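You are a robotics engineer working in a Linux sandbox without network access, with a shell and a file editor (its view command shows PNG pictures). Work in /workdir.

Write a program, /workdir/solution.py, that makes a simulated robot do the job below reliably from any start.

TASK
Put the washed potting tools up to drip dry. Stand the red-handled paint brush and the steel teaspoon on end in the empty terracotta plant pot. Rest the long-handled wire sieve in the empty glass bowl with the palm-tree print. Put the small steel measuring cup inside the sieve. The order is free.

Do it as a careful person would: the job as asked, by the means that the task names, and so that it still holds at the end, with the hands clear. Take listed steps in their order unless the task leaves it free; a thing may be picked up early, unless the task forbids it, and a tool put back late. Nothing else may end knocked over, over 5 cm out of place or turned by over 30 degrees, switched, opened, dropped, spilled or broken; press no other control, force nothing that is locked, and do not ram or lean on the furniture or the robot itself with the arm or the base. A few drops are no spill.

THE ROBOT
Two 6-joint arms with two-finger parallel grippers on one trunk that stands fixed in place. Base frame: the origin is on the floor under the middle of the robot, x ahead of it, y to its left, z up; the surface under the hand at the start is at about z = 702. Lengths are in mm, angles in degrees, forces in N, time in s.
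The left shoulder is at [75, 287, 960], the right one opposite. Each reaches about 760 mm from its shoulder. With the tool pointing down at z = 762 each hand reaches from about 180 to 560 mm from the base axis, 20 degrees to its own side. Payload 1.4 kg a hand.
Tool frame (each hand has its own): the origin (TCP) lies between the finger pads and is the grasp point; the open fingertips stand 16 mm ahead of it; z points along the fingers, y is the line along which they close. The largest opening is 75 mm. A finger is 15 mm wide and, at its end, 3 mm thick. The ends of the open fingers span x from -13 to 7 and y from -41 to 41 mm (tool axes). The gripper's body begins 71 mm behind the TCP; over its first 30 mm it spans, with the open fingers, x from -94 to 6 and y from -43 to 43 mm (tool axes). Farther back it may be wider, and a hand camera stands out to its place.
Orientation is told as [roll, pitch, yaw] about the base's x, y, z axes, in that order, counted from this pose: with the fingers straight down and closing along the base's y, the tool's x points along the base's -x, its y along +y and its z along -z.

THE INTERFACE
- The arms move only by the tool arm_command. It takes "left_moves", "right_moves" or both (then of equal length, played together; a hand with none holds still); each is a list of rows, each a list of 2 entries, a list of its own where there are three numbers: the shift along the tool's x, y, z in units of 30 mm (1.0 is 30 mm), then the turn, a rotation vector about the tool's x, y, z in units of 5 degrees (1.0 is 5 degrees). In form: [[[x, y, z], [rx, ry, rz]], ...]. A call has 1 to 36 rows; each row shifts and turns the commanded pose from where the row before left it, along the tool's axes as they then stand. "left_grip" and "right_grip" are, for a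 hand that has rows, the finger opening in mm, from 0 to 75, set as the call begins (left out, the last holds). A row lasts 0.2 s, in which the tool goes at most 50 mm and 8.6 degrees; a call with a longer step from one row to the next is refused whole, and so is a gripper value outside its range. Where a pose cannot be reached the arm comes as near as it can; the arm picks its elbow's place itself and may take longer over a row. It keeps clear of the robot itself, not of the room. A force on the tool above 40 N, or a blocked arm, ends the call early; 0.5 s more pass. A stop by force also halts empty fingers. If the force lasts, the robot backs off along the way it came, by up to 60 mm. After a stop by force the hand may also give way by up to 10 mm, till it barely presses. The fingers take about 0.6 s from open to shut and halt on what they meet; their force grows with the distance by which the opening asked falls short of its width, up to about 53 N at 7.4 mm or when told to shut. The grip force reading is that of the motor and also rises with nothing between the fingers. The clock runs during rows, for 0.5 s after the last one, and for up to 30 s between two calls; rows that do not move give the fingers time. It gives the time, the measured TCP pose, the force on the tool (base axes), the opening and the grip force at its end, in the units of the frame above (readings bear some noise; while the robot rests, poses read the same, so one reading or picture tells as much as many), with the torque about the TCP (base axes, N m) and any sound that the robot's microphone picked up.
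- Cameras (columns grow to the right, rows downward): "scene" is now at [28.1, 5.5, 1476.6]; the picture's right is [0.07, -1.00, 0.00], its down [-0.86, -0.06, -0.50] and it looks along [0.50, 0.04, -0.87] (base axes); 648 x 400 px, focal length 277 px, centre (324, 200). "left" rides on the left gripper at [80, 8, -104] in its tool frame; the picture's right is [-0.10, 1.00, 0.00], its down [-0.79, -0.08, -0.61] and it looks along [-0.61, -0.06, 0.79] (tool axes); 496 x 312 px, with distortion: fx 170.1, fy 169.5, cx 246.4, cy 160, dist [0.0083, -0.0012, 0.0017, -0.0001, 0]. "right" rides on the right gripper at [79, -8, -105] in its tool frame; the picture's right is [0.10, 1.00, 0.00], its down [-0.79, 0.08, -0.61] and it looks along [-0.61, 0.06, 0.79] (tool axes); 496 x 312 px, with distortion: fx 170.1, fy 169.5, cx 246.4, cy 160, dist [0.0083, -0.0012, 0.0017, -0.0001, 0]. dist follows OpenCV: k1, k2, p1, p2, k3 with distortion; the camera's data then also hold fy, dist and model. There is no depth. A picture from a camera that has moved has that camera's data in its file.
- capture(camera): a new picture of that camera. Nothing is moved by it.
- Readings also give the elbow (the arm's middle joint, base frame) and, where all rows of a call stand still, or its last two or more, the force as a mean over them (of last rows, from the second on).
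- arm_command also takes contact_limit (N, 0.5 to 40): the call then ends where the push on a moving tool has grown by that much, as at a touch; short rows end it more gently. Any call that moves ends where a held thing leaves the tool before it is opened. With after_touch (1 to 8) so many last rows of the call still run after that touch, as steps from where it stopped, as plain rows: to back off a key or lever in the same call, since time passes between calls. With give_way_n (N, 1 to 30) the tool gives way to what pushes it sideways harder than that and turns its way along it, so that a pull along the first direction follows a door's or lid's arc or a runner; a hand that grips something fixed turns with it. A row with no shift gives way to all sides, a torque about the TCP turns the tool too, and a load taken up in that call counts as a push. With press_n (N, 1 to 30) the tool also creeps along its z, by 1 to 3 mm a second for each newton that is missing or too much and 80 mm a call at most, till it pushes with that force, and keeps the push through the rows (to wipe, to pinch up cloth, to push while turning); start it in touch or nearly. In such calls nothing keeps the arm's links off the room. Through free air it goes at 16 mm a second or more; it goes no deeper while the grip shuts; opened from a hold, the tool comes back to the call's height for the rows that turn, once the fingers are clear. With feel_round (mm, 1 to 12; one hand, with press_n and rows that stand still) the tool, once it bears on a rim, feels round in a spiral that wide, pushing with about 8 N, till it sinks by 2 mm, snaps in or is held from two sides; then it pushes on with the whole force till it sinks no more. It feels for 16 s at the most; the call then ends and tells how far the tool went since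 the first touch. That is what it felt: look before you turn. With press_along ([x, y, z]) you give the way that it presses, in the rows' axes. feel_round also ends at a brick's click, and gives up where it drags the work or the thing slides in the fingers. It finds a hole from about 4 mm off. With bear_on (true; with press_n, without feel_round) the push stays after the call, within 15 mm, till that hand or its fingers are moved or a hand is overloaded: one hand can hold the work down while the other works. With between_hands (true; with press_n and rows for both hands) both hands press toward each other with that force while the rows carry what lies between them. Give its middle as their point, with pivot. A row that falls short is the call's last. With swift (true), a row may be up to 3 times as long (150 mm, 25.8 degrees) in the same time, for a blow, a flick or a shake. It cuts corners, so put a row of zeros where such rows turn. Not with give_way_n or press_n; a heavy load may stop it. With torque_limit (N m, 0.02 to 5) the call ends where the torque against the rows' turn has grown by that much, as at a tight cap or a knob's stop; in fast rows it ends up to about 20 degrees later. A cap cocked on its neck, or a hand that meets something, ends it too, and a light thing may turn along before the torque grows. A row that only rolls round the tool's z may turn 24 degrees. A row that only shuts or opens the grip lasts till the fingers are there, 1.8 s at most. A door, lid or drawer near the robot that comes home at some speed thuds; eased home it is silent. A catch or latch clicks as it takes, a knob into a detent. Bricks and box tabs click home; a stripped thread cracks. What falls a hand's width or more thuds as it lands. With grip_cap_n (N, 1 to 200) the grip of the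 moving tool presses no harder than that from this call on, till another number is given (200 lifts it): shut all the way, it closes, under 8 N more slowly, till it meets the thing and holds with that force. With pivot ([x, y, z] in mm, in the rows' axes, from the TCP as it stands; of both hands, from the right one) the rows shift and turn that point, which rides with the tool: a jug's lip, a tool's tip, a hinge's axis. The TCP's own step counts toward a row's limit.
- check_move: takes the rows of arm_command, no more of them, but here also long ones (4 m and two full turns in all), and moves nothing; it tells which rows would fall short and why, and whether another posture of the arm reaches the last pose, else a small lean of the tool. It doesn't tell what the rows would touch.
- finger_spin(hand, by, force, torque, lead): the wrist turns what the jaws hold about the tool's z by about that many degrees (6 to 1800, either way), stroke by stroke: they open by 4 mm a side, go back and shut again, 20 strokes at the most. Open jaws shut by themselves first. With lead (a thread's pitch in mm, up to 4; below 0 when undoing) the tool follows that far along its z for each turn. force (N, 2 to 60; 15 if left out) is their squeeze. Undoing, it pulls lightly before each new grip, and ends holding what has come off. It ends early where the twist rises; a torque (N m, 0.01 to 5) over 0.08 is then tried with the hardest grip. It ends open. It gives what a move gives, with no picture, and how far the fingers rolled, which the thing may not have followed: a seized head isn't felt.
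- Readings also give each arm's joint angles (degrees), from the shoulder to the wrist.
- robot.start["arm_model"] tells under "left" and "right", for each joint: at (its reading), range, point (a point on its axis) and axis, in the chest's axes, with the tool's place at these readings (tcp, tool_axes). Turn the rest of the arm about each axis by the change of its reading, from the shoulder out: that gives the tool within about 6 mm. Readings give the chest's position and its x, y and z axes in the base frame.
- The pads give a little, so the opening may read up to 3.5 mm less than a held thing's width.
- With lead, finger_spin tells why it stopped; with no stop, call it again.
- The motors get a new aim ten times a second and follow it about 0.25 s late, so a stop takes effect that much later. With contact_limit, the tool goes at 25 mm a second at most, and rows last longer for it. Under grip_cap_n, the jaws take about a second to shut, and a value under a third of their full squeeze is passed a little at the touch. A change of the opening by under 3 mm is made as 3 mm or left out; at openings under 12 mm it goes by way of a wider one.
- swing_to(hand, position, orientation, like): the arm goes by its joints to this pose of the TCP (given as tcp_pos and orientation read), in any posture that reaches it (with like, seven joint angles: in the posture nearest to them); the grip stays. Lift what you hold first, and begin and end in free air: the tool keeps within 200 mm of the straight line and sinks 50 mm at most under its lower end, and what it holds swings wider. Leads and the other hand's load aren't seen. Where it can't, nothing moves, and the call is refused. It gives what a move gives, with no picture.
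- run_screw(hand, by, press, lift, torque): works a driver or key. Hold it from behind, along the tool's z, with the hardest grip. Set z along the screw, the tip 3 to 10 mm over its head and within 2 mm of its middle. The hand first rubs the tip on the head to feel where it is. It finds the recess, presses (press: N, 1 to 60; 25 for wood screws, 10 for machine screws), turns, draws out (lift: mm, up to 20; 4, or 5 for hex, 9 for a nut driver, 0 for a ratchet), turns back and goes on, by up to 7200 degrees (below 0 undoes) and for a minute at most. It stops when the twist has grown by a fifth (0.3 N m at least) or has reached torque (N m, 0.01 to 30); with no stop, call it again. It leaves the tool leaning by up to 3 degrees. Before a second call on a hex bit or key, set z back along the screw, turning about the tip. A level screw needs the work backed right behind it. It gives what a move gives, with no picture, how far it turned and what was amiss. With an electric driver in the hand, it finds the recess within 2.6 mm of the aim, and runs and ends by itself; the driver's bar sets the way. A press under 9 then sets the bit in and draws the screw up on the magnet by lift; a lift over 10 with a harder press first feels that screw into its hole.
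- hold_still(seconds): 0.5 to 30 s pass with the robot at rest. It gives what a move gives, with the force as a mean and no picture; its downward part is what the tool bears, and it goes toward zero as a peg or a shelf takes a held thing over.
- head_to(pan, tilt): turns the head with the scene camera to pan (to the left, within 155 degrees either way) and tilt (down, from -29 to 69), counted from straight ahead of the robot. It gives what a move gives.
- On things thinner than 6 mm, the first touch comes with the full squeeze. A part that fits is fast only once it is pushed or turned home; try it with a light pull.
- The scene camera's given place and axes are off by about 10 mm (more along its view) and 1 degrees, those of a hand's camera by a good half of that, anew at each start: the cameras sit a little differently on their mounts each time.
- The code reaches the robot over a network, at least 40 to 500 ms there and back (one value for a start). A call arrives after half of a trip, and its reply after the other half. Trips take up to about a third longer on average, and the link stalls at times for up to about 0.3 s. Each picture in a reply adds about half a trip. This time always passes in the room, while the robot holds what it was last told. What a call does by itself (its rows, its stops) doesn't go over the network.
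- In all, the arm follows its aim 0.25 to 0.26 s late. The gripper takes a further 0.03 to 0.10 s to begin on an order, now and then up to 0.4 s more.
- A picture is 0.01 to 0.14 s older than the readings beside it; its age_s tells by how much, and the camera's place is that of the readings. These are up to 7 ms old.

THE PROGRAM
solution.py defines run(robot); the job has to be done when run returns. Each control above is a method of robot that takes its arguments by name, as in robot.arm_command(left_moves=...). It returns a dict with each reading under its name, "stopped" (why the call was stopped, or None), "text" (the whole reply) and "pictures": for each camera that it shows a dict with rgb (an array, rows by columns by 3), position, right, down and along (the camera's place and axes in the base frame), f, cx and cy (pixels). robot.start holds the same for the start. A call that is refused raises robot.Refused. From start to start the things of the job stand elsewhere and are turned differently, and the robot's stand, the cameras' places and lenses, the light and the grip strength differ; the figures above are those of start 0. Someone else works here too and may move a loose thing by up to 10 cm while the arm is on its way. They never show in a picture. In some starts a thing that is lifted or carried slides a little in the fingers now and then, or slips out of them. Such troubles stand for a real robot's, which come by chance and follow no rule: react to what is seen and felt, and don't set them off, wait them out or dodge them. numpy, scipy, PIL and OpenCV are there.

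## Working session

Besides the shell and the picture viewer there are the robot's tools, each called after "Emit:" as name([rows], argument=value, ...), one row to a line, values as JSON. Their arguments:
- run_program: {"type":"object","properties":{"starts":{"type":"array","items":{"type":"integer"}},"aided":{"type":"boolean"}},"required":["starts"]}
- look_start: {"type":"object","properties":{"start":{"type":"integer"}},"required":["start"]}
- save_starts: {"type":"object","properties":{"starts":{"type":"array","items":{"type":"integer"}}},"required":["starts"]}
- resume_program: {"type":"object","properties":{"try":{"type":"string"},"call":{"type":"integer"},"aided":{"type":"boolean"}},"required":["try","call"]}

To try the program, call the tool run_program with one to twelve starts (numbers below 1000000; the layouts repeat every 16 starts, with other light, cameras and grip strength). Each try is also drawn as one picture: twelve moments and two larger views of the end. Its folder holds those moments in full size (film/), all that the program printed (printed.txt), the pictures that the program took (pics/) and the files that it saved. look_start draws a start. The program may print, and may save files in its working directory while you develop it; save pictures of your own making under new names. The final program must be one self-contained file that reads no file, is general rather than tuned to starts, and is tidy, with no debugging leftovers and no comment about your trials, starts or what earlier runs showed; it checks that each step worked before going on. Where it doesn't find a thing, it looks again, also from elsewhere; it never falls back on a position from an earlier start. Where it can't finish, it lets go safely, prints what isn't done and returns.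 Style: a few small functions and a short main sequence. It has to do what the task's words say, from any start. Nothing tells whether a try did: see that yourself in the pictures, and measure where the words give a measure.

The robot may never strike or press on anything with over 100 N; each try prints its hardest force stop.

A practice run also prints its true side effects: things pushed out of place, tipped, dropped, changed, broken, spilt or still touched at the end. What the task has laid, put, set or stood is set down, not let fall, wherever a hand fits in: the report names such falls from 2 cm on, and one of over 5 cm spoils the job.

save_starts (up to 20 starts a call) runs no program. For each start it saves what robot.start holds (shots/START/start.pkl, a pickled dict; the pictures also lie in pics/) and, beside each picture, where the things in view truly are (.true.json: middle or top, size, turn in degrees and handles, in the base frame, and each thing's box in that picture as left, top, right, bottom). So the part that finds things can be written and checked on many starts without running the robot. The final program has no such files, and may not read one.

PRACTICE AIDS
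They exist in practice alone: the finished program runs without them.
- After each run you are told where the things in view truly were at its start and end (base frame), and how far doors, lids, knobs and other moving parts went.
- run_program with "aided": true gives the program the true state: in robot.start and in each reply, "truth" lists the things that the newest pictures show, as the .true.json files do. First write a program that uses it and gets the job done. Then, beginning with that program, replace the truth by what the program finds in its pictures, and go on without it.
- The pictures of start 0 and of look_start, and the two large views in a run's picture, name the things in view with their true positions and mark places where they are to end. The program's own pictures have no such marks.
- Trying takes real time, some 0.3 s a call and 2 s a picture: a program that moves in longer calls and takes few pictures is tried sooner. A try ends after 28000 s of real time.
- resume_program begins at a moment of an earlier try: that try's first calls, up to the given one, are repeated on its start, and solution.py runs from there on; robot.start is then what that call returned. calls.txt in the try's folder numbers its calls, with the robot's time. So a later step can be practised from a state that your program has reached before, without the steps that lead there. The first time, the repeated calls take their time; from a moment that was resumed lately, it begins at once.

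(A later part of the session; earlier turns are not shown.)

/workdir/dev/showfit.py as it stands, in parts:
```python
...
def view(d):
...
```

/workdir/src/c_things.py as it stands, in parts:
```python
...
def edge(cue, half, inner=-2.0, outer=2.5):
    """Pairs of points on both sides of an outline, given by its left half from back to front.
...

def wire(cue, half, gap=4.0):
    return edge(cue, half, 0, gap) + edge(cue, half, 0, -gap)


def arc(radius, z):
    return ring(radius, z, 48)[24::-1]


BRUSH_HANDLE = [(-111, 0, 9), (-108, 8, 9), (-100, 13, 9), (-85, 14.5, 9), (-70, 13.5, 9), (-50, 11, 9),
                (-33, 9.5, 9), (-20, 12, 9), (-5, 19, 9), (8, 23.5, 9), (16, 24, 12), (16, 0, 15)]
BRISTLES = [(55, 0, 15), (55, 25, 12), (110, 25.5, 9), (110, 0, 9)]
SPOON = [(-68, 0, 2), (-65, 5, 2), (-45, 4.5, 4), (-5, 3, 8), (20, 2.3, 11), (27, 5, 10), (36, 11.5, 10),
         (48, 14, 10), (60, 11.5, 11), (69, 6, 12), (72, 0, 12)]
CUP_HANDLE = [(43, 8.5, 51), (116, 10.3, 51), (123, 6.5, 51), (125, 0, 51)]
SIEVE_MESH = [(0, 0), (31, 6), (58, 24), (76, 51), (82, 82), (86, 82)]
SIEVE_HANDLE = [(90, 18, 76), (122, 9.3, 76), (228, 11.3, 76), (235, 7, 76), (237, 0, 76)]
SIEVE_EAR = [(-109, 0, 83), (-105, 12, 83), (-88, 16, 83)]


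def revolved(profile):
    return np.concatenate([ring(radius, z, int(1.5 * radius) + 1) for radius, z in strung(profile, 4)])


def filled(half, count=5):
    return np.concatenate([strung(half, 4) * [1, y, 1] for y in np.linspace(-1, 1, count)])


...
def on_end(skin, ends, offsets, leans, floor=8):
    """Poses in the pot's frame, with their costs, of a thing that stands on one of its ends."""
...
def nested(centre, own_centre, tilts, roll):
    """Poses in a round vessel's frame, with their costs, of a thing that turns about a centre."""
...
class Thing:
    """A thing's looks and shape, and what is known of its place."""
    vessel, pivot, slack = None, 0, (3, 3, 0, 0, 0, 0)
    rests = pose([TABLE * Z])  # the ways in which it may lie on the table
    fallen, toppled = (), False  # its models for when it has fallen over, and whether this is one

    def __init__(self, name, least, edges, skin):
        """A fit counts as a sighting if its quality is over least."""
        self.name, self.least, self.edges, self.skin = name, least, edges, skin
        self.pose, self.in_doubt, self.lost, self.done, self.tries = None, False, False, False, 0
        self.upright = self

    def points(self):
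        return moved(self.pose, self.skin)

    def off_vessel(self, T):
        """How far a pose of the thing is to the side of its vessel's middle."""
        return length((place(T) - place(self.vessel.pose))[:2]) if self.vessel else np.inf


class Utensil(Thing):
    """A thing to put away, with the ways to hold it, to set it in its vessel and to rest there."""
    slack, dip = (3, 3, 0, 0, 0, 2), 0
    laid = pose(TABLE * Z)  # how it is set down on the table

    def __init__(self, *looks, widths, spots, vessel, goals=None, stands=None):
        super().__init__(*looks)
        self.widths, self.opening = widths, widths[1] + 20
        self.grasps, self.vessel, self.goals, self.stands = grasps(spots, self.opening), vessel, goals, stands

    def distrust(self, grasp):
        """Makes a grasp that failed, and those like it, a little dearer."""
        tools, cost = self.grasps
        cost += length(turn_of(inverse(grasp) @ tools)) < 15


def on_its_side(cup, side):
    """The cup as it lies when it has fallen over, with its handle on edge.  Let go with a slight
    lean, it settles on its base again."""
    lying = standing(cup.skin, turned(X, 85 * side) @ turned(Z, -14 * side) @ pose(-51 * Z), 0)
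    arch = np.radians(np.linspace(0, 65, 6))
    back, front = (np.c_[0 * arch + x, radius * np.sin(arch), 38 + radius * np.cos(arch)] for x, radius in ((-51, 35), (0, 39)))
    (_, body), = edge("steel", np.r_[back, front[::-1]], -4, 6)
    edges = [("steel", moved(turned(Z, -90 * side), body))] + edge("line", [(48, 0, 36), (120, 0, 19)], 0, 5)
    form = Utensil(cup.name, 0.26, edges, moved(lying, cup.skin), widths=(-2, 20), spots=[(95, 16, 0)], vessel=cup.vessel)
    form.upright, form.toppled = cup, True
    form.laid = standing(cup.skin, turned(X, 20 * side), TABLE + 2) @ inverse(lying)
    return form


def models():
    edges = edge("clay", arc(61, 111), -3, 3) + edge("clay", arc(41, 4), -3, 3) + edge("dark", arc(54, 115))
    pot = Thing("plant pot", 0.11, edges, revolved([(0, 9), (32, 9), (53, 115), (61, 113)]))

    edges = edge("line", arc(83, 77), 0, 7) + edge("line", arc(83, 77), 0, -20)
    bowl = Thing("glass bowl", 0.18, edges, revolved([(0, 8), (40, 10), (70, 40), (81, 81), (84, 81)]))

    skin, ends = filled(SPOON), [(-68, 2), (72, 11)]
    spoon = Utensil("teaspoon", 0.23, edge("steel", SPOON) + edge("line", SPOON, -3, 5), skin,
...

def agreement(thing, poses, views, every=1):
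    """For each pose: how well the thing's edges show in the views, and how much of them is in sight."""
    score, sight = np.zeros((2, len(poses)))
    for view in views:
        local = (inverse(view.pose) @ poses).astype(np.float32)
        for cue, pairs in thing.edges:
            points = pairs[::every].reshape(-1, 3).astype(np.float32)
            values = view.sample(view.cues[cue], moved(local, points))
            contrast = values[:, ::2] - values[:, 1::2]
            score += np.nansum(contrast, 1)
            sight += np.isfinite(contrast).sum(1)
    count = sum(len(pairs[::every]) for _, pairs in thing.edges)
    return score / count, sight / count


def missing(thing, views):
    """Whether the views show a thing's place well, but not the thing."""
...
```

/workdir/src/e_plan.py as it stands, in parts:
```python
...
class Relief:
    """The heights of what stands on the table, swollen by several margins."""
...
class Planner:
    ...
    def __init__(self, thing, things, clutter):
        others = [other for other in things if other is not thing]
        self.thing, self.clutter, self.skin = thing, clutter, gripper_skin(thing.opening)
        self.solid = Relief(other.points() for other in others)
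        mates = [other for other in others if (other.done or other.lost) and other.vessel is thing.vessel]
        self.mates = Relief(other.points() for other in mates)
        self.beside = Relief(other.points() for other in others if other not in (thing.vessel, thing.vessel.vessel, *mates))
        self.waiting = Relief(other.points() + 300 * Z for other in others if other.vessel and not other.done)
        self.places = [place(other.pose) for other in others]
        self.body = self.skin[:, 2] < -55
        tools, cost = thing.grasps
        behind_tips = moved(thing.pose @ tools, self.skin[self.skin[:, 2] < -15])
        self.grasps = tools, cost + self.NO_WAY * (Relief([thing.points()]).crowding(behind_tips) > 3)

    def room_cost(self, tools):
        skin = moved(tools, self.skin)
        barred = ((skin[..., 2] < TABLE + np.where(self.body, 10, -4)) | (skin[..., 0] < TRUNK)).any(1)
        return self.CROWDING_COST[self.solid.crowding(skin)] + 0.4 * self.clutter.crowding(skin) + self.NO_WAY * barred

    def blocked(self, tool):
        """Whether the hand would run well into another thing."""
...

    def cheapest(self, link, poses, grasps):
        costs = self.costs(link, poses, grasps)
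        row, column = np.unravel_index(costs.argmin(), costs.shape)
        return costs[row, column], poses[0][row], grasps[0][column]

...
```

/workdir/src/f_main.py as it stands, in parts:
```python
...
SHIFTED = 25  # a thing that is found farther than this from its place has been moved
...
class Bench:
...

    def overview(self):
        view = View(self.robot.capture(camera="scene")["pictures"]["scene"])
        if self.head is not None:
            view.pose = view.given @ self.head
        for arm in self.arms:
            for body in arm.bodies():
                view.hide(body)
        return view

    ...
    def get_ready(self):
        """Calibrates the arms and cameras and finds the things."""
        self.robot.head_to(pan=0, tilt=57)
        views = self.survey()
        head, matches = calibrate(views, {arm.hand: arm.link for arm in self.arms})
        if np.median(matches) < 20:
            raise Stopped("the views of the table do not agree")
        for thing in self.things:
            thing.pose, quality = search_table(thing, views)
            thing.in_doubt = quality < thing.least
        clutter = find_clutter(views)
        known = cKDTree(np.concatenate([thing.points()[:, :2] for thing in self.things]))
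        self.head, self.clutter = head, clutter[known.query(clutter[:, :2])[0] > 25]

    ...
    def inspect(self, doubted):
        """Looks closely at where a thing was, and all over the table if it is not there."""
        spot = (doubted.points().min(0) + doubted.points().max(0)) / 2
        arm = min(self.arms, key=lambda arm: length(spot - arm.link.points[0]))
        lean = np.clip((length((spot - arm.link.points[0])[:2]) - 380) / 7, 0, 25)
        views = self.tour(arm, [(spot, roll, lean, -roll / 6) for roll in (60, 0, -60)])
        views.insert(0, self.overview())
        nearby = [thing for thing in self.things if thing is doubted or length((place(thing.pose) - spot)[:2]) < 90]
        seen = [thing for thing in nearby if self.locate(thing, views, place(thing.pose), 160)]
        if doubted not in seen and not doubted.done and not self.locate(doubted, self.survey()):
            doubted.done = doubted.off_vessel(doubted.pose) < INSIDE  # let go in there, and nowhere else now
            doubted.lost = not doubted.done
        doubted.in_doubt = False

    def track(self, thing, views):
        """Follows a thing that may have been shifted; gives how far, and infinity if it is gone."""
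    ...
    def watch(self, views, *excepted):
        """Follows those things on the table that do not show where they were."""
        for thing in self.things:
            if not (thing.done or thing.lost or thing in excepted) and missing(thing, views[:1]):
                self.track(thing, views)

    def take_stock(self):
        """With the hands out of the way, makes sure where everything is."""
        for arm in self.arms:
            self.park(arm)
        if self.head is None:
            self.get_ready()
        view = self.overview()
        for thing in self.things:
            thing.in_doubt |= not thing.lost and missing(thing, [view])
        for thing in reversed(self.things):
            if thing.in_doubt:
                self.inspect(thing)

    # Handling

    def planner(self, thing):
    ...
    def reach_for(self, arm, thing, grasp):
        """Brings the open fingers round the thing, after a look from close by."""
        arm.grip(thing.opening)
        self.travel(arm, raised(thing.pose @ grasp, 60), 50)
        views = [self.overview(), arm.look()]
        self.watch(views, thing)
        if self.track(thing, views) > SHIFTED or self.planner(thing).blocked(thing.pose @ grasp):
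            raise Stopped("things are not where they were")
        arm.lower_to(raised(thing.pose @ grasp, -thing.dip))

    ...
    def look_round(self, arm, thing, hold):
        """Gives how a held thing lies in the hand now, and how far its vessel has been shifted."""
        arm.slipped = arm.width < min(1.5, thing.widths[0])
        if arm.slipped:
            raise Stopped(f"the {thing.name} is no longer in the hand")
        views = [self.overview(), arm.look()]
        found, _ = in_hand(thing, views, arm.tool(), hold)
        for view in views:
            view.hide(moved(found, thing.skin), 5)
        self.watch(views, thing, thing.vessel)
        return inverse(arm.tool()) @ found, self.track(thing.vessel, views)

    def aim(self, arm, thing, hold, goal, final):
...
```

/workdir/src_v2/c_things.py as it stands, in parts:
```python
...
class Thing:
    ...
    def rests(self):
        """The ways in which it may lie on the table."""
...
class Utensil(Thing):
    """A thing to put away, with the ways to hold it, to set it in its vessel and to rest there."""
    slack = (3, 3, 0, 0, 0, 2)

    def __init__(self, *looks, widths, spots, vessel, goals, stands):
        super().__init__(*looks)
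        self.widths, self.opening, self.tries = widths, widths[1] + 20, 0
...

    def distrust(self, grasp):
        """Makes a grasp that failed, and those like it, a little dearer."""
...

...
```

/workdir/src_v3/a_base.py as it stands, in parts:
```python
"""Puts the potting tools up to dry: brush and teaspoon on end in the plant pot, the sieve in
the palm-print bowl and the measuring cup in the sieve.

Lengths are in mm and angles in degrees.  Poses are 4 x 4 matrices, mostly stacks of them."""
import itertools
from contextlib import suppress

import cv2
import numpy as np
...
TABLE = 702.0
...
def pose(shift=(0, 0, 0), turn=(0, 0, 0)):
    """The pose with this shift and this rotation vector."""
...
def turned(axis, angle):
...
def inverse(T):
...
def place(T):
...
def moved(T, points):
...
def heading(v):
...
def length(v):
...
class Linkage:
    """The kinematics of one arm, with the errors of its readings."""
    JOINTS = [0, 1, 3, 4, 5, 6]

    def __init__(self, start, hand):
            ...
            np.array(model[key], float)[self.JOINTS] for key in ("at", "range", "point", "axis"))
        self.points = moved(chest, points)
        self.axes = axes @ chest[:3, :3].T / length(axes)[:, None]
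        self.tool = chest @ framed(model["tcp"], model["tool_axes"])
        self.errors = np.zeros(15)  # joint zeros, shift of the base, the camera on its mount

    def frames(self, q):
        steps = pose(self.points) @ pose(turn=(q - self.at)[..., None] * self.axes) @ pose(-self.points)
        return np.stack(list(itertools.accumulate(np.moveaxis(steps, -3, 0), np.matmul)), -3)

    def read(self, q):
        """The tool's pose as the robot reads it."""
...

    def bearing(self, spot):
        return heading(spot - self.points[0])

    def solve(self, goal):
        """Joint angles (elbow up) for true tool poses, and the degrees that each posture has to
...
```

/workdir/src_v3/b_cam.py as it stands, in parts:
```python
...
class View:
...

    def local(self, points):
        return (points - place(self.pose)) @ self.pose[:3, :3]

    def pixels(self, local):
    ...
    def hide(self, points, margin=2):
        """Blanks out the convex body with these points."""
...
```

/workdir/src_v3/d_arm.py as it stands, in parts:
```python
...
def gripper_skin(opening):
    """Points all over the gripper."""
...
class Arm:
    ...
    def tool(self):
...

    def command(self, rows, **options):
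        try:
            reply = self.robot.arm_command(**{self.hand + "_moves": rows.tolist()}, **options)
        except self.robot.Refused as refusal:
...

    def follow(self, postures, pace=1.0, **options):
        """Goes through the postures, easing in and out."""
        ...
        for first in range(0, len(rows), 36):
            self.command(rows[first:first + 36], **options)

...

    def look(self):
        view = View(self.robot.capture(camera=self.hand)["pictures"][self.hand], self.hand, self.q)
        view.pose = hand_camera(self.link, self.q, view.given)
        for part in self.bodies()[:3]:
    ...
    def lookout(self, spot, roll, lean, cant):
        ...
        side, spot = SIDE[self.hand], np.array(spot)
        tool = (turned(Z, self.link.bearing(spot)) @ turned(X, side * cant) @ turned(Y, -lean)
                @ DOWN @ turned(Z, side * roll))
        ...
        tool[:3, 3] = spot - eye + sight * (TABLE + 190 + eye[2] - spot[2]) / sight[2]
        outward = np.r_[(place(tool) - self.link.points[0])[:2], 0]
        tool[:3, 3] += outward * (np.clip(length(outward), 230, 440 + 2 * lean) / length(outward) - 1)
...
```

View /workdir/runs/021_start62/film.png

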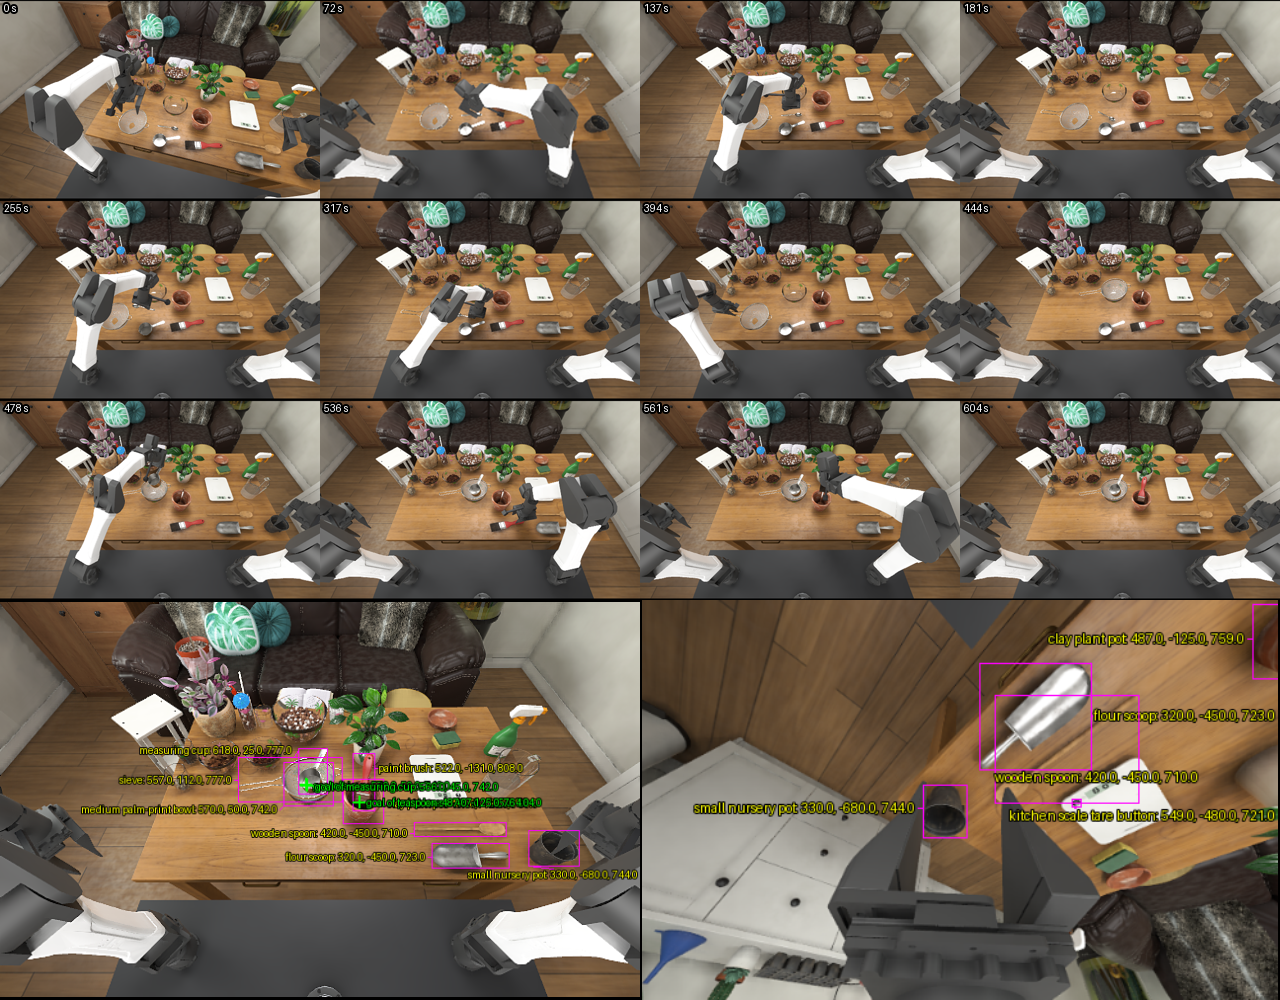

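```bash
cd /workdir && cat dev/lg.sh; dev/lg.sh 021_start67 190 240 'zzzz' | cut -c1-230
```

```text
#!/bin/bash
# lg.sh RUN from to [exclude]
cut -c1-190 /workdir/runs/$1/log.txt | sed -E 's/ +/ /g; s/\(.*\) mid/mid/; s/ foot .*//' | awk -v a=$2 -v b=$3 '$1>=a && $1<=b' | grep -vE "${4:-zzzz}"
190 476.9 grip 49 -> 49.0 0.1 F [-1.8 1.2 2.1] 
194 488.4 !! missing sieve 0.03/1.00
202 510.3 table sieve q0.20 mid [444.3 95.8 738.2] yaw -100 tilt 5 TRUE d[ 4.6 1.5 -9.8] yaw -99.0 tilt 0
202 510.3 plan sieve right cost 0.5 grasp x139 tilt -10 cant 0 cam +1 q [ 44. 53. 75. 35. 84. -38.] -> [ 26. 54. 64. 45. 88. -16.] [625.4 -5.6 728.1]
203 515.8 grip 49 -> 49.5 0.0 F [ 0.1 -0.7 -0.9] 
206 523.2 nudge sieve q0.34 mid [443.2 96.3 737.8] yaw -99 tilt 6 TRUE d[ 3.4 2. -10.2] yaw -99.0 tilt 0
206 523.2 shift sieve 3
210 531.0 lowered [-2.6 -1.8 -2.2] [-0.6 0.7 -0. ]
211 533.0 grip 0 -> 25.5 59.9 F [-2.9 -2.6 1.7] w25.5 in tool [-70.3 0.6 37.3]
213 533.0 nudge sieve q0.46 mid [442.3 97.7 738.4] yaw -100 tilt 7 TRUE d[ 3.5 3.3 -9.6] yaw -100.0 tilt 2
213 533.0 shift sieve 6
214 536.5 . lag 1.5 z 800 F [-2. -2. -3.] w25.5 in tool [-70.5 2.1 38.7]
216 536.5 hand sieve q0.44 mid [431.7 88.1 765.3] yaw -101 tilt 3 TRUE d[ 3.9 3.7 -11.7] yaw -100.0 tilt 2
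216 536.5 hold change [-0.2 2. 2.2] r[-1.6 0.7 0.4]
216 536.5 nudge glass bowl q0.29 mid [633.9 6.1 746.5] yaw 1 tilt 0 TRUE d[15.1 10.7 4.5] yaw -90.0 tilt 0
216 536.5 shift glass bowl 19
217 543.2 . lag 1.4 z 873 F [-5. -1. -2.] w25.5 in tool [-71.4 4.9 35.1]
219 543.2 hand sieve q0.39 mid [566.8 -48.3 841.4] yaw -138 tilt 3 TRUE d[ 5. 0.3 -12.6] yaw -138.0 tilt 3
219 543.2 hold change [-0.1 0.7 -0.6] r[ 0.3 -1.7 -0.9]
219 543.2 nudge glass bowl q0.30 mid [613. -10.1 746.5] yaw 1 tilt 0 TRUE d[-5.8 -5.5 4.5] yaw -90.0 tilt 0
219 543.2 !! shift glass bowl 26
219 543.2 aim True [ 8.1 -5. 0.4] r[-0.3 -0. 5. ] at [615.9 -7. 728.1] spare 37.1
220 546.7 . lag 2.1 z 859 F [-7. -1. -2.] w25.5 in tool [-72.3 4.1 35.8]
221 548.7 . lag 1.0 z 826 F [1. 1. 0.] w25.5 in tool [-72.3 4. 35.4]
222 550.1 . lag 1.0 z 810 F [-2. -1. 0.] w25.5 in tool [-73.4 3.1 34.7]
223 551.4 . lag 0.8 z 805 F [-2. -1. 0.] w25.5 in tool [-73.4 3.9 34.6]
224 552.6 . lag 0.9 z 799 F [-8. -4. 1.] w25.5 in tool [-73.9 4.2 34.2]
224 552.6 lowered [3.7 1.8 1.2] [ 0.1 -1.1 -0.1]
226 554.9 grip 49 -> 48.5 0.0 F [-5.8 -2.8 0.5] 
229 563.8 !! missing sieve -0.05/1.00
232 575.7 . lag 1.2 z 892 F [-10. -4. -2.] 
237 586.3 table glass bowl q0.19 mid [621.5 -7.5 746.5] yaw -3 tilt 0 TRUE d[ 2.8 -2.8 4.5] yaw -90.0 tilt 0
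237 586.3 table sieve q0.17 mid [597.2 -46.3 748.1] yaw -137 tilt 10 TRUE d[ 21.5 3.4 -25.9] yaw -135.0 tilt 2
237 586.3 vessel sieve q0.33 mid [578.9 -49.6 764.7] yaw -134 tilt 6 TRUE d[ 3.2 0.1 -9.3] yaw -135.0 tilt 2
237 586.3 plan measuring cup right cost 2.1 grasp x113 tilt -30 cant 0 cam +1 q [ 40. 33. 118. 7. 67. -54.] -> [32. 51. 66. 39. 95. 8.] [608.2 -9.5 743.9]
238 594.6 grip 43 -> 42.5 0.0 F [ 2.3 -1.5 0.3] 
```

```bash
cd /workdir && dev/lg.sh 021_start75 143 200 '      \.' | cut -c1-230; grep -h lowered runs/021_start63/log.txt runs/021_start66/log.txt runs/021_start67/log.txt
```

```text
143 408.0 table plant pot q0.29 mid [ 488.1 -274. 763.9] yaw -3 tilt 0 TRUE d[ 2.2 -1.2 4.9] yaw 3.0 tilt 0
143 408.0 table teaspoon q0.13 mid [ 604. -390.5 709. ] yaw 179 tilt 0 TRUE d[103.1 -84.7 -68. ] yaw 106.0 tilt 74
143 408.0 vessel teaspoon q0.17 mid [ 507.1 -310.3 765.7] yaw 78 tilt 100 TRUE d[ 6.2 -4.5 -11.3] yaw 106.0 tilt 74
143 408.0 plan measuring cup left cost 1.6 grasp x106 tilt -10 cant 0 cam -1 q [ 64. 63. 62. 61. 95. -27.] -> [20. 55. 58. 62. 95. 99.] [530.1 21. 748.1]
144 413.3 grip 43 -> 43.5 0.0 F [1.1 1.2 0.1] 
147 421.0 !! missing glass bowl 0.08/0.63
147 421.0 nudge glass bowl q0.12 mid [523.4 3.6 746.5] yaw 5 tilt 0 TRUE d[0.5 2.5 4.5] yaw -90.0 tilt 0
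147 421.0 level glass bowl q0.34 mid [561.7 2. 746.5] yaw -1 tilt 0 TRUE d[38.8 0.9 4.5] yaw -90.0 tilt 0
147 421.0 !! shift glass bowl 44
147 421.0 nudge measuring cup q0.60 mid [281.5 9.3 728. ] yaw -90 tilt 0 TRUE d[-1.4 0.2 0. ] yaw -90.0 tilt 0
147 421.0 shift measuring cup 2
151 428.9 lowered [-0.9 2.1 -1.7] [-0. 0.6 0.2]
152 430.8 grip 0 -> 18.8 54.6 F [-2.6 5.6 0.6] w18.8 in tool [56.4 0.8 38.2]
154 430.8 nudge measuring cup q0.58 mid [281.1 8.9 728. ] yaw -89 tilt 0 TRUE d[-1.8 -0.2 0. ] yaw -90.0 tilt 0
154 430.8 level measuring cup q0.09 mid [184.4 -48.9 728. ] yaw -97 tilt 0 TRUE d[-98.5 -58.1 0. ] yaw -90.0 tilt 0
154 430.8 shift measuring cup 1
155 434.3 . lag 1.3 z 795 F [ 1. -2. -4.] w18.8 in tool [55.9 0.2 39.4]
157 434.3 hand measuring cup q0.61 mid [279.9 11. 765.3] yaw -89 tilt 3 TRUE d[-2. -0.2 -1.7] yaw -90.0 tilt 1
157 434.3 hold change [0.7 0.5 0.8] r[ 2.2 -2.2 0.4]
157 434.3 nudge sieve q0.18 mid [472.6 39.2 768.9] yaw 145 tilt 4 TRUE d[ 2.7 3.1 -8.1] yaw 145.0 tilt 3
157 434.3 shift sieve 4
159 453.0 . lag 0.6 z 934 F [-13. 4. -5.] w18.8 in tool [60.8 1.8 34.8]
161 453.0 hand measuring cup q0.41 mid [540.2 55.6 894.2] yaw 83 tilt 20 TRUE d[ 9.3 4.5 -3.8] yaw 81.0 tilt 14
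161 453.0 hold change [-1.7 -1.1 0.5] r[7.3 1.4 0.9]
161 453.0 !! missing glass bowl 0.02/0.65
161 453.0 nudge glass bowl q0.08 mid [567.9 4.1 746.5] yaw -1 tilt 0 TRUE d[45. 2.9 4.5] yaw -90.0 tilt 0
161 453.0 level glass bowl q0.22 mid [519.7 7.2 746.5] yaw 11 tilt 0 TRUE d[-3.2 6. 4.5] yaw -90.0 tilt 0
161 453.0 !! missing glass bowl 0.01/0.71
161 453.0 !! shift glass bowl inf
161 453.0 nudge sieve q0.43 mid [474.8 38.9 768.8] yaw 146 tilt 4 TRUE d[ 4.9 2.7 -8.2] yaw 145.0 tilt 3
161 453.0 shift sieve 4
161 453.0 aim True [-0.2 2.5 0.3] r[ 2.9 -1.2 14.6] at [527.5 21. 748.3] spare 2.3
162 458.4 . lag 1.3 z 893 F [ 2. -0. 0.] w18.8 in tool [57.6 -0.7 35.4]
164 458.4 hand measuring cup q0.26 mid [523.4 52. 853.3] yaw 96 tilt 11 TRUE d[ 3.5 -1.1 -1.7] yaw 96.0 tilt 14
164 458.4 hold change [ 2.4 -0.6 -0.4] r[-4. 3.1 0.8]
164 458.4 !! missing glass bowl 0.02/0.51
164 458.4 nudge glass bowl q0.34 mid [534.8 12.2 746.5] yaw -1 tilt 0 TRUE d[11.9 11.1 4.5] yaw -90.0 tilt 0
164 458.4 !! shift glass bowl 29
164 458.4 nudge sieve q0.42 mid [473.3 37.9 770.4] yaw 146 tilt 4 TRUE d[ 3.4 1.7 -6.6] yaw 145.0 tilt 3
164 458.4 shift sieve 7
164 458.4 aim True [ 0.2 -0.2 0.7] r[-1.2 -2.2 -4.9] at [527.6 21.1 749. ] spare 4.2
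165 462.3 . lag 1.4 z 898 F [ 2. -1. 0.] w18.8 in tool [58.3 -1.1 35.7]
166 464.8 . lag 1.3 z 847 F [14. -5. -2.] w18.8 in tool [58.3 -0.7 35.9]
167 466.2 . lag 1.8 z 842 F [14. -6. -1.] w18.8 in tool [58.4 0.2 36.6]
168 467.5 . lag 1.7 z 836 F [ 8. -3. -1.] w18.8 in tool [57.8 -0.9 36. ]
169 468.8 . lag 1.5 z 832 F [ 6. -3. 0.] w18.8 in tool [59.1 -0.1 36.1]
169 468.8 lowered [ 0.4 -0. 0.3] [ 0.2 -0. 0.1]
171 471.3 grip 43 -> 42.9 0.0 F [ 4.7 -0.6 -0.5] 
172 473.8 . lag 3.0 z 905 F [-9. 5. -4.] 
174 480.1 !! missing teaspoon 0.05/1.00
174 480.1 !! missing measuring cup 0.00/1.00
177 492.3 . lag 0.5 z 893 F [-8. 4. -2.] 
182 503.3 table glass bowl q0.14 mid [525.1 3.3 746.5] yaw 5 tilt 0 TRUE d[2.1 2.1 4.5] yaw -90.0 tilt 0
182 503.3 table sieve q0.19 mid [479.9 44.3 742.3] yaw 144 tilt 3 TRUE d[ 10. 8.1 -34.7] yaw 145.0 tilt 4
182 503.3 vessel sieve q0.36 mid [472.8 39. 768.3] yaw 147 tilt 5 TRUE d[ 2.9 2.9 -8.7] yaw 145.0 tilt 4
182 503.3 table measuring cup q0.10 mid [517.9 87.3 728. ] yaw -135 tilt 0 TRUE d[ -2. 26.2 -47. ] yaw 90.0 tilt 13
182 503.3 vessel measuring cup q0.26 mid [521.2 64.6 777. ] yaw 90 tilt 11 TRUE d[1.2 3.4 2. ] yaw 90.0 tilt 13
190 527.8 table plant pot q0.28 mid [ 487.6 -273.8 763.9] yaw -3 tilt 0 TRUE d[ 1.6 -1. 4.9] yaw 3.0 tilt 0
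190 527.8 table teaspoon q0.12 mid [ 610. -389.9 709. ] yaw 178 tilt 0 TRUE d[109. -84.1 -68. ] yaw 106.0 tilt 74
190 527.8 vessel teaspoon q0.16 mid [ 501.9 -309.8 772.6] yaw 71 tilt 101 TRUE d[ 1. -3.9 -4.4] yaw 106.0 tilt 74
198 552.8 table glass bowl q0.17 mid [526.2 3.9 746.5] yaw 0 tilt 0 TRUE d[3.3 2.7 4.5] yaw -90.0 tilt 0
198 552.8 table sieve q0.16 mid [484.1 27.7 735.1] yaw 146 tilt 10 TRUE d[ 14.2 -8.4 -41.9] yaw 145.0 tilt 4
198 552.8 vessel sieve q0.36 mid [474.6 37.4 768.3] yaw 146 tilt 4 TRUE d[ 4.7 1.2 -8.7] yaw 145.0 tilt 4
198 552.8 table measuring cup q0.12 mid [476.2 44. 728. ] yaw -91 tilt 0 TRUE d[-43.7 -17.2 -47. ] yaw 90.0 tilt 13
198 552.8 vessel measuring cup q0.27 mid [522.1 64.8 777.5] yaw 92 tilt 13 TRUE d[2.2 3.6 2.5] yaw 90.0 tilt 13
 41 135.1 lowered [0.9 1.4 9.7] [ 0.3  0.  -0.1]
 56 161.4 lowered [-1.8 -0.6 -0.5] [ 0.2  0.1 -0.3]
 77 203.5 lowered [-0.6 -0.7 -0.3] [ 0.2 -0.1 -0.2]
 91 223.3 lowered [ 1.3 -1.1  2.1] [ 0.  -0.4  0. ]
112 274.5 lowered [ 0.8 -0.6 -0.2] [-0.1  0.   0.1]
126 295.8 lowered [-1.3  0.5 -0.2] [ 0.2 -0.1  0.2]
148 353.2 lowered [ 0.7 -0.7  4.9] [-0.1 -0.1 -0.1]
162 377.3 lowered [-0.1 -0.4  0.6] [ 0.1 -0.  -0.2]
 41 141.1 lowered [-0.2  1.2  5.4] [0.1 0.6 0. ]
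 56 168.7 lowered [ 2.9 -4.6  9.1] [ 0.  -1.6  0.2]
 78 220.4 lowered [-3.8 -0.  -2.9] [-0.3  1.2  0.3]
 93 245.8 lowered [-1.4  0.6  3.6] [-0.4 -0.1  0.3]
114 299.1 lowered [-0.1 -0.6 -0.1] [-0.1 -0.1  0. ]
131 326.6 lowered [ 1.  -1.6 -2.7] [-0.4  0.2  0.7]
206 535.5 lowered [-1.5  0.2 -0.5] [ 0.2  0.  -0.1]
221 568.0 lowered [-0.7  1.1 -0.3] [-0.4  0.   0.1]
 41 148.0 lowered [-1.  -0.6  4.1] [-0.5  0.   0.1]
 56 176.2 lowered [-1.  -1.5 -0.2] [0.3 0.  0.1]
 77 230.6 lowered [3.6 0.4 1.8] [-0.4  0.1 -0.1]
101 295.1 lowered [ 4.8  3.9 11.7] [ 1.9 -0.5  0.1]
115 313.9 lowered [-0.1 -0.5  2.1] [-0.1  0.3  0.3]
137 373.3 lowered [-1.5 -0.5  0.9] [ 0.2  0.1 -0.1]
152 400.6 lowered [-0.3 -0.5  0.6] [0.1 0.1 0.1]
173 449.4 lowered [ 1.8 -0.5  2.1] [-0.  -0.5 -0. ]
188 474.6 lowered [ 1.  -0.1  3. ] [-0.1  0.2  0. ]
210 531.0 lowered [-2.6 -1.8 -2.2] [-0.6  0.7 -0. ]
224 552.6 lowered [3.7 1.8 1.2] [ 0.1 -1.1 -0.1]
245 609.6 lowered [3.5 2.7 1.9] [ 0.3 -0.5 -0.3]
262 638.3 lowered [1.5 1.5 5. ] [-0.3 -0.4  0.2]
283 692.6 lowered [1.2 0.5 0.1] [ 0.3 -0.3  0.1]
298 720.9 lowered [-0.2  0.5 -1.1] [-0.1  0.   0.1]
```

```bash
cd /workdir && grep -H '!! moved' runs/0{13,14,15,16,17,18,19,20,21}*/log.txt | cut -c1-170 | sed 's/runs\///; s/\/log.txt//' | awk '{print}' | python3 -c "
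import sys,re,ast
for l in sys.stdin:
    m=re.search(r'(\[.*?\]) -> (\[.*?\])',l)
    a,b=ast.literal_eval(m[1]),ast.literal_eval(m[2])
    d=sum((x-y)**2 for x,y in zip(a,b))**.5
    if d>25 and abs(a[2]-b[2])<12: print(l.split('tcps')[0].strip(), round(d))
"; ls runs | wc -l; grep -H '!! shift' runs/0{13,14,19,21}*/log.txt | sed 's/runs\///; s/\/log.txt//' | cut -c1-100
```

```text
013_start30: 38 149.8 !! moved measuring cup [323.0, 59.0, 728.0] -> [339.0, -38.0, 728.0] 98
014_start32: 38 133.9 !! moved measuring cup [272.0, -10.0, 728.0] -> [339.0, -57.0, 723.0] 82
014_start32: 39 135.3 !! moved measuring cup [339.0, -57.0, 723.0] -> [313.0, -63.0, 728.0] 27
019_start50: 26  82.1 !! moved clay plant pot [470.0, -159.0, 759.0] -> [463.0, -252.0, 759.0] 93
021_start61: 35 144.6 !! moved sieve [550.0, 230.0, 748.0] -> [508.0, 271.0, 741.0] 59
90
014_start32: 47 141.4 !! shift measuring cup 78
014_start34: 51 164.3 !! shift sieve inf
014_start34:138 365.5 !! shift glass bowl 27
014_start34:141 373.1 !! shift sieve 27
014_start37:202 426.6 !! shift plant pot 32
014_start47:194 512.0 !! shift plant pot inf
014_start47:204 529.3 !! shift plant pot inf
019_start50: 59 189.8 !! shift sieve inf
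019_start53:205 462.5 !! shift measuring cup inf
019_start53:232 518.5 !! shift sieve inf
019_start53:235 527.6 !! shift glass bowl inf
019_start53:235 527.6 !! shift sieve inf
019_start53:238 530.9 !! shift sieve inf
019_start53:241 539.2 !! shift sieve 40
019_start58:194 411.2 !! shift sieve 26
021_start62:196 468.8 !! shift glass bowl 26
021_start66:110 291.6 !! shift glass bowl 35
021_start66:186 487.9 !! shift brush 103
021_start67: 80 232.4 !! shift teaspoon 84
021_start67:219 543.2 !! shift glass bowl 26
021_start75:147 421.0 !! shift glass bowl 44
021_start75:161 453.0 !! shift glass bowl inf
021_start75:164 458.4 !! shift glass bowl 29
```

```bash
cd /workdir && cat dev/falses.py; ls dev; grep -h 'table glass bowl' runs/0{13,14,19,21}*/log.txt | awk '{n=$1; q=$6; if (n<=33) a=a" "q; else b=b" "q} END {print "survey:" a; print "later:" b}'
```

```text
import re,glob,sys,numpy as np
LEAST={'teaspoon':.23,'sieve':.09,'measuring cup':.2,'brush':.22,'plant pot':.11,'glass bowl':.18}
rows={k:([],[],[],[]) for k in LEAST}
for f in sorted(glob.glob('/workdir/runs/01[2349]*/log.txt')+glob.glob('/workdir/runs/02*/log.txt')):
    for l in open(f):
        m=re.search(r'^ *(\d+) +\S+ (table|vessel) ([a-z ]+) q([-\d.]+) .*mid \[(.*?)\].*TRUE d\[(.*?)\] .*foot \[(.*?), (.*?)\]',l)
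        if not m: continue
        d=np.array(m[6].split(),float); mid=np.array(m[5].split(),float); q=float(m[4]); k=m[3]; tz=mid[2]-d[2]
        ontable={'teaspoon':tz<725,'sieve':tz<762,'measuring cup':tz<745,'brush':tz<730}.get(k,True)
        tag='%s:%s'%(f.split('/')[-2].replace('start',''),m[1])
        if m[2]=='table':
            good=np.linalg.norm(d[:2])<30 and ontable
            if good or np.linalg.norm(d[:2])>=30: rows[k][0 if good else 1].append((q,tag,tuple(int(x) for x in mid[:2])))
        else: rows[k][3 if ontable else 2].append((q,tag))
for k,(t,f,vt,vf) in rows.items():
    print(k,LEAST[k]); print('  table true lowest',len(t),[r[:2] for r in sorted(t)[:4]]); print('  table false top',len(f),sorted(f)[::-1][:5])
    if vt: print('  vessel true',len(vt),np.percentile([r[0] for r in vt],[0,5,25,50]).round(2),sorted(vt)[:3],'\n  vessel false',len(vf),sorted(vf)[::-1][:5])
ba.py
cache_16.pkl
cache_17.pkl
cache_18.pkl
cache_19.pkl
cache_20.pkl
cache_21.pkl
cache_22.pkl
cache_23.pkl
cache_24.pkl
cache_25.pkl
cache_26.pkl
cache_27.pkl
cal2.py
collect.py
droptest.py
ds.py
explore1.py
explore2.py
falses.py
fitmodel.py
geo.py
hooks.py
kin.py
lg.sh
load2.py
mont.py
mont2.py
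old_a.py
old_b.py
over.py
resumetest.py
selfcol.py
selfcol2.py
showfit.py
showv.py
spoonend.py
spoonpot.py
spoonpot2.py
spoontab.py
summ.sh
t1.py
t2.py
t3.py
t4.py
t5.py
t6.py
tfind.py
tplan.py
ttop.py
ttop2.py
ttop3.py
tune.py
tves.py
tves2.py
tves3.py
tves4.py
vcue.py
view_obj.py
survey: q0.35 q0.31 q0.35 q0.33 q0.41 q0.32 q0.36 q0.31 q0.38 q0.34 q0.40 q0.36 q0.38 q0.35 q0.36 q0.33 q0.37 q0.34 q0.34 q0.30 q0.34 q0.38 q0.34 q0.34 q0.41 q0.34 q0.35 q0.33 q0.37 q0.34 q0.36 q0.36 q0.33 q0.32 q0.34 q0.34 q0.40 q0.34
later: q0.21 q0.22 q0.18 q0.18 q0.19 q0.16 q0.14 q0.17 q0.20 q0.19 q0.19 q0.15 q0.11 q0.25 q0.20 q0.22 q0.15 q0.19 q0.11 q0.12 q0.11 q0.18 q0.11 q0.11 q0.11 q0.22 q0.18 q0.22 q0.18 q0.21 q0.14 q0.15 q0.15 q0.18 q0.16 q0.24 q0.18 q0.24 q0.18 q0.15 q0.19 q0.19 q0.16 q0.11 q0.19 q0.15 q0.20 q0.20 q0.13 q0.21 q0.19 q0.18 q0.11 q0.21 q0.20 q0.17 q0.15 q0.20 q0.15 q0.19 q0.17 q0.23 q0.18 q0.21 q0.21 q0.22 q0.23 q0.21 q0.11 q0.11 q0.17 q0.13 q0.19 q0.15 q0.12 q0.13 q0.12 q0.19 q0.14 q0.20 q0.19 q0.21 q0.19 q0.18 q0.14 q0.17 q0.09 q0.10
```

```bash
cd /workdir && rm -rf src_v4 && cp -r src src_v4 && awk 'length>110 {print FILENAME":"FNR": "length}' src/*.py | wc -l; awk 'length>120 {print FILENAME":"FNR": "length": "$0}' src/*.py; python -m pyflakes src/a_base.py 2>&1 | head -3; which ruff flake8 pylint black 2>/dev/null
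```

```text
22
src/b_cam.py:19: 121:     warm, yellow = (tint - np.median(np.r_[tint[wood], [usual] * 999]) for tint, usual in ((warm, 0.38), (yellow, 0.58)))
src/c_things.py:115: 128:     back, front = (np.c_[0 * arch + x, radius * np.sin(arch), 38 + radius * np.cos(arch)] for x, radius in ((-51, 35), (0, 39)))
src/c_things.py:118: 122:     form = Utensil(cup.name, 0.26, edges, moved(lying, cup.skin), widths=(-2, 20), spots=[(95, 16, 0)], vessel=cup.vessel)
src/e_plan.py:43: 124:         self.beside = Relief(other.points() for other in others if other not in (thing.vessel, thing.vessel.vessel, *mates))
python3.13: No module named pyflakes
```

```bash
cd /workdir && python - <<'EOF'
import re
def sub(path, old, new):
    s = open(path).read()
    assert s.count(old) == 1, (path, old, s.count(old))
    open(path, 'w').write(s.replace(old, new))

a = 'src/a_base.py'
sub(a, '''the palm-print bowl and the measuring cup in the sieve.

Lengths''', '''the palm-print bowl and the measuring cup in the sieve.

The cameras and arms are first calibrated on the grain of the table.  Things are found by fitting
their outlines to several pictures.  Then one utensil at a time is planned for, moved and looked
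for again, till each is seen in its vessel.

Lengths''')
sub(a, '''        pitch, cant, roll = np.arctan2(-rest[..., 2, 0], rest[..., 0, 0]), np.arcsin(rest[..., 1, 0].clip(-1, 1)), \\
            np.arctan2(-rest[..., 1, 2], rest[..., 1, 1])
''', '''        pitch = np.arctan2(-rest[..., 2, 0], rest[..., 0, 0])
        cant = np.arcsin(rest[..., 1, 0].clip(-1, 1))
        roll = np.arctan2(-rest[..., 1, 2], rest[..., 1, 1])
''')
sub(a, '''    def frames(self, q):
''', '''    def frames(self, q):
        """How far each link has moved since the start, at these joint angles."""
''')
sub(a, '''    def bearing(self, spot):
        return heading(spot - self.points[0])

''', '')
sub(a, '''        self.points = moved(chest, points)
''', '''        self.points = moved(chest, points)
        self.shoulder = self.points[0]
''')
sub(a, '''    JOINTS = [0, 1, 3, 4, 5, 6]
''', '''    JOINTS = [0, 1, 3, 4, 5, 6]  # those of the seven readings that change
''')

b = 'src/b_cam.py'
sub(b, '''    warm, yellow = (tint - np.median(np.r_[tint[wood], [usual] * 999]) for tint, usual in ((warm, 0.38), (yellow, 0.58)))
''', '''    warm = warm - np.median(np.r_[warm[wood], [0.38] * 999])  # the wood serves as the white balance
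    yellow = yellow - np.median(np.r_[yellow[wood], [0.58] * 999])
''')
sub(b, '''    def local(self, points):
''', '''    def local(self, points):
        """The points in the camera's frame."""
''')

c = 'src/c_things.py'
sub(c, '''def wire(cue, half, gap=4.0):
''', '''def wire(cue, half, gap=4.0):
    """Pairs of points on a thin line and to each side of it."""
''')
sub(c, '''def arc(radius, z):
''', '''def arc(radius, z):
    """The left half of a circle, from back to front."""
''')
sub(c, '''BRUSH_HANDLE = [(-111''', '''# Left halves of outlines, in each thing's own frame: x along it, y across it and z up.
BRUSH_HANDLE = [(-111''')
sub(c, '''SIEVE_MESH = [(0, 0), (31, 6), (58, 24), (76, 51), (82, 82), (86, 82)]
''', '')
sub(c, '''SIEVE_EAR = [(-109, 0, 83), (-105, 12, 83), (-88, 16, 83)]
''', '''SIEVE_EAR = [(-109, 0, 83), (-105, 12, 83), (-88, 16, 83)]
SIEVE_MESH = [(0, 0), (31, 6), (58, 24), (76, 51), (82, 82), (86, 82)]  # radius and height
''')
sub(c, '''def revolved(profile):
''', '''def revolved(profile):
    """Points all over a round wall."""
''')
sub(c, '''def filled(half, count=5):
''', '''def filled(half, count=5):
    """Points all over the inside of an outline."""
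''')
sub(c, '''    vessel, pivot, slack = None, 0, (3, 3, 0, 0, 0, 0)
    rests''', '''    vessel = None  # where it belongs
    pivot = 0  # the height of the point that it rocks about
    slack = (3, 3, 0, 0, 0, 0)  # how freely a fit may shift and turn it
    rests''')
sub(c, '''    slack, dip = (3, 3, 0, 0, 0, 2), 0
''', '''    slack = (3, 3, 0, 0, 0, 2)
    dip = 0  # how much lower than planned the fingers go to take it
''')
sub(c, '''    back, front = (np.c_[0 * arch + x, radius * np.sin(arch), 38 + radius * np.cos(arch)] for x, radius in ((-51, 35), (0, 39)))
''', '''    arch = np.c_[0 * angle, np.sin(angle), np.cos(angle)]
    back, front = 35 * arch + (-51, 0, 38), 39 * arch + (0, 0, 38)
''')
sub(c, '''    arch = np.radians(np.linspace(0, 65, 6))
''', '''    angle = np.radians(np.linspace(0, 65, 6))
''')
sub(c, '''    form = Utensil(cup.name, 0.26, edges, moved(lying, cup.skin), widths=(-2, 20), spots=[(95, 16, 0)], vessel=cup.vessel)
''', '''    form = Utensil(cup.name, 0.26, edges, moved(lying, cup.skin),
                   widths=(-2, 20), spots=[(95, 16, 0)], vessel=cup.vessel)
''')
s = open(c).read()
i, j = s.index('def models():'), s.index('def agreement(')
s = s[:i] + '''def plant_pot():
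    edges = edge("clay", arc(61, 111), -3, 3) + edge("clay", arc(41, 4), -3, 3) + edge("dark", arc(54, 115))
    return Thing("plant pot", 0.11, edges, revolved([(0, 9), (32, 9), (53, 115), (61, 113)]))


def glass_bowl():
    edges = edge("line", arc(83, 77), 0, 7) + edge("line", arc(83, 77), 0, -20)
    return Thing("glass bowl", 0.18, edges, revolved([(0, 8), (40, 10), (70, 40), (81, 81), (84, 81)]))


def teaspoon(pot):
    skin, ends = filled(SPOON), [(-68, 2), (72, 11)]
    spoon = Utensil("teaspoon", 0.23, edge("steel", SPOON) + edge("line", SPOON, -3, 5), skin,
                    widths=(2, 9), spots=[(-25, 6, 0), (10, 9, 3)], vessel=pot,
                    goals=on_end(skin, ends, (8, 0), (18, 12, 6)), stands=on_end(skin, ends, (-20, 0, 15), (15, 28)))
    spoon.dip = 4  # it is so thin that the fingertips should touch the table
    return spoon


def wire_sieve(bowl):
    edges = (edge("steel", arc(88, 82), -4, 4) + wire("steel", SIEVE_HANDLE) + wire("line", SIEVE_HANDLE)
             + wire("steel", SIEVE_EAR))
    skin = np.r_[revolved(SIEVE_MESH), filled(SIEVE_HANDLE), filled(SIEVE_EAR)]
    sieve = Utensil("sieve", 0.09, edges, skin,
                    widths=(19, 29), spots=[(135, 76, 0), (165, 76, 1.5)], vessel=bowl,
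                    goals=nested(108, 82, (3, 0, -3), 5), stands=nested(108, 82, (-4, 4, 12), 6))
    sieve.pivot, sieve.slack = 81, (3, 3, 0, 3, 3, 2)  # it rocks on its round bottom
    sieve.rests = pose((TABLE + 81) * Z) @ turned(Y, (5, 19)) @ pose(-81 * Z)
    sieve.laid = sieve.rests[0]
    return sieve


def measuring_cup(sieve):
    edges = edge("steel", arc(40, 51)[:-2]) + edge("steel", CUP_HANDLE)
    skin = np.r_[revolved([(0, 1), (34, 1), (40, 51)]), filled(CUP_HANDLE)]
    cup = Utensil("measuring cup", 0.2, edges, skin,
                  widths=(16, 23), spots=[(108, 51, 0)], vessel=sieve,
                  goals=nested(82, 68, (-16, -20), 10), stands=nested(80, 68, (-14, -22, -30), 12))
    cup.fallen = on_its_side(cup, 1), on_its_side(cup, -1)
    return cup


def paint_brush(pot):
    skin = np.concatenate([filled(BRUSH_HANDLE[:-1] + BRISTLES[1:3], 11) * [1, 1, 0] + z * Z for z in (1, 16)])
    return Utensil("brush", 0.22, edge("red", BRUSH_HANDLE) + edge("dark", BRISTLES), skin,
                   widths=(17, 33), spots=[(-35, 9, 0), (-75, 9, 0.5)], vessel=pot,
                   goals=on_end(skin, [(110, 9)], (0, -7, 7), (18, 12, 6), floor=12),
                   stands=on_end(skin, [(110, 9), (-111, 9)], (-15, 5), (18, 30)))


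def models():
    """The vessels, then the utensils in the order in which they are put away."""
    pot, bowl = plant_pot(), glass_bowl()
    sieve = wire_sieve(bowl)
    return [pot, bowl, teaspoon(pot), sieve, measuring_cup(sieve), paint_brush(pot)]


# ------------------------------------------------------------------ finding things

''' + s[j:]
open(c, 'w').write(s)

d = 'src/d_arm.py'
sub(d, 'turned(Z, self.link.bearing(spot))', 'turned(Z, heading(spot - self.link.shoulder))')
sub(d, '(place(tool) - self.link.points[0])', '(place(tool) - self.link.shoulder)')
sub(d, '''    def command(self, rows, **options):
''', '''    def command(self, rows, **options):
        """Sends one call, and raises Stopped unless it ran to its end."""
''')
sub(d, '''    def look(self):
''', '''    def look(self):
        """A view from the hand's camera, without the hand itself."""
''')
sub(d, '''    def follow(self, postures, pace=1.0, **options):''', '''    def follow(self, postures, pace=1.0):''')
sub(d, '''self.command(rows[first:first + 36], **options)''', '''self.command(rows[first:first + 36])''')

e = 'src/e_plan.py'
sub(e, '''        self.thing, self.clutter, self.skin = thing, clutter, gripper_skin(thing.opening)
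        self.solid = Relief(other.points() for other in others)
        mates = [other for other in others if (other.done or other.lost) and other.vessel is thing.vessel]
        self.mates = Relief(other.points() for other in mates)
        self.beside = Relief(other.points() for other in others if other not in (thing.vessel, thing.vessel.vessel, *mates))
''', '''        mates = [other for other in others if (other.done or other.lost) and other.vessel is thing.vessel]
        at_goal = [thing.vessel, thing.vessel.vessel, *mates]
        self.thing, self.clutter, self.skin = thing, clutter, gripper_skin(thing.opening)
        self.solid = Relief(other.points() for other in others)
        self.mates = Relief(other.points() for other in mates)
        self.beside = Relief(other.points() for other in others if other not in at_goal)
''')
sub(e, '''    def room_cost(self, tools):
''', '''    def room_cost(self, tools):
        """The cost of how near the hand is to anything else, in each pose."""
''')
sub(e, '''    def cheapest(self, link, poses, grasps):
''', '''    def cheapest(self, link, poses, grasps):
        """The least of those costs, with its pose and grasp."""
''')

f = 'src/f_main.py'
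sub(f, '''key=lambda arm: length(spot - arm.link.points[0]))''', '''key=lambda arm: length(spot - arm.link.shoulder))''')
sub(f, '''(spot - arm.link.points[0])[:2]''', '''(spot - arm.link.shoulder)[:2]''')
sub(f, '''    def overview(self):
''', '''    def overview(self):
        """A view from the head, without the arms."""
''')
sub(f, '''        """Follows those things on the table that do not show where they were."""
        for thing in self.things:
            if not (thing.done or thing.lost or thing in excepted) and missing(thing, views[:1]):
                self.track(thing, views)
''', '''        """Follows those things on the table that do not show where they were, nor are covered."""
        for thing in reversed(self.things):
            if thing.done:
                views[0].hide(thing.points())
            elif not (thing.lost or thing in excepted) and missing(thing, views[:1]):
                self.track(thing, views)
''')
sub(f, '''        for thing in self.things:
            thing.in_doubt |= not thing.lost and missing(thing, [view])
''', '''        for thing in reversed(self.things):
            thing.in_doubt |= not thing.lost and missing(thing, [view])
            if thing.done and not thing.in_doubt:
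                view.hide(thing.points())
''')
sub(f, '''        self.watch(views, thing)
        if self.track(thing, views) > SHIFTED or self.planner(thing).blocked(thing.pose @ grasp):
''', '''        shift = self.track(thing, views)
        self.watch(views, thing)
        if shift > SHIFTED or self.planner(thing).blocked(thing.pose @ grasp):
''')
sub(f, '''        self.watch(views, thing, thing.vessel)
        return inverse(arm.tool()) @ found, self.track(thing.vessel, views)
''', '''        shift = self.track(thing.vessel, views)
        self.watch(views, thing, thing.vessel)
        return inverse(arm.tool()) @ found, shift
''')
EOF
./build.sh; awk 'length>120 {print FILENAME":"FNR": "length}' solution.py; grep -n 'points\[0\]\|bearing' solution.py dev/hooks.py
```

```text
1149 solution.py
solution.py:106:        self.shoulder = self.points[0]
solution.py:137:        wrist = moved(motion, points[4:5])[..., 0, :] - points[0]
```

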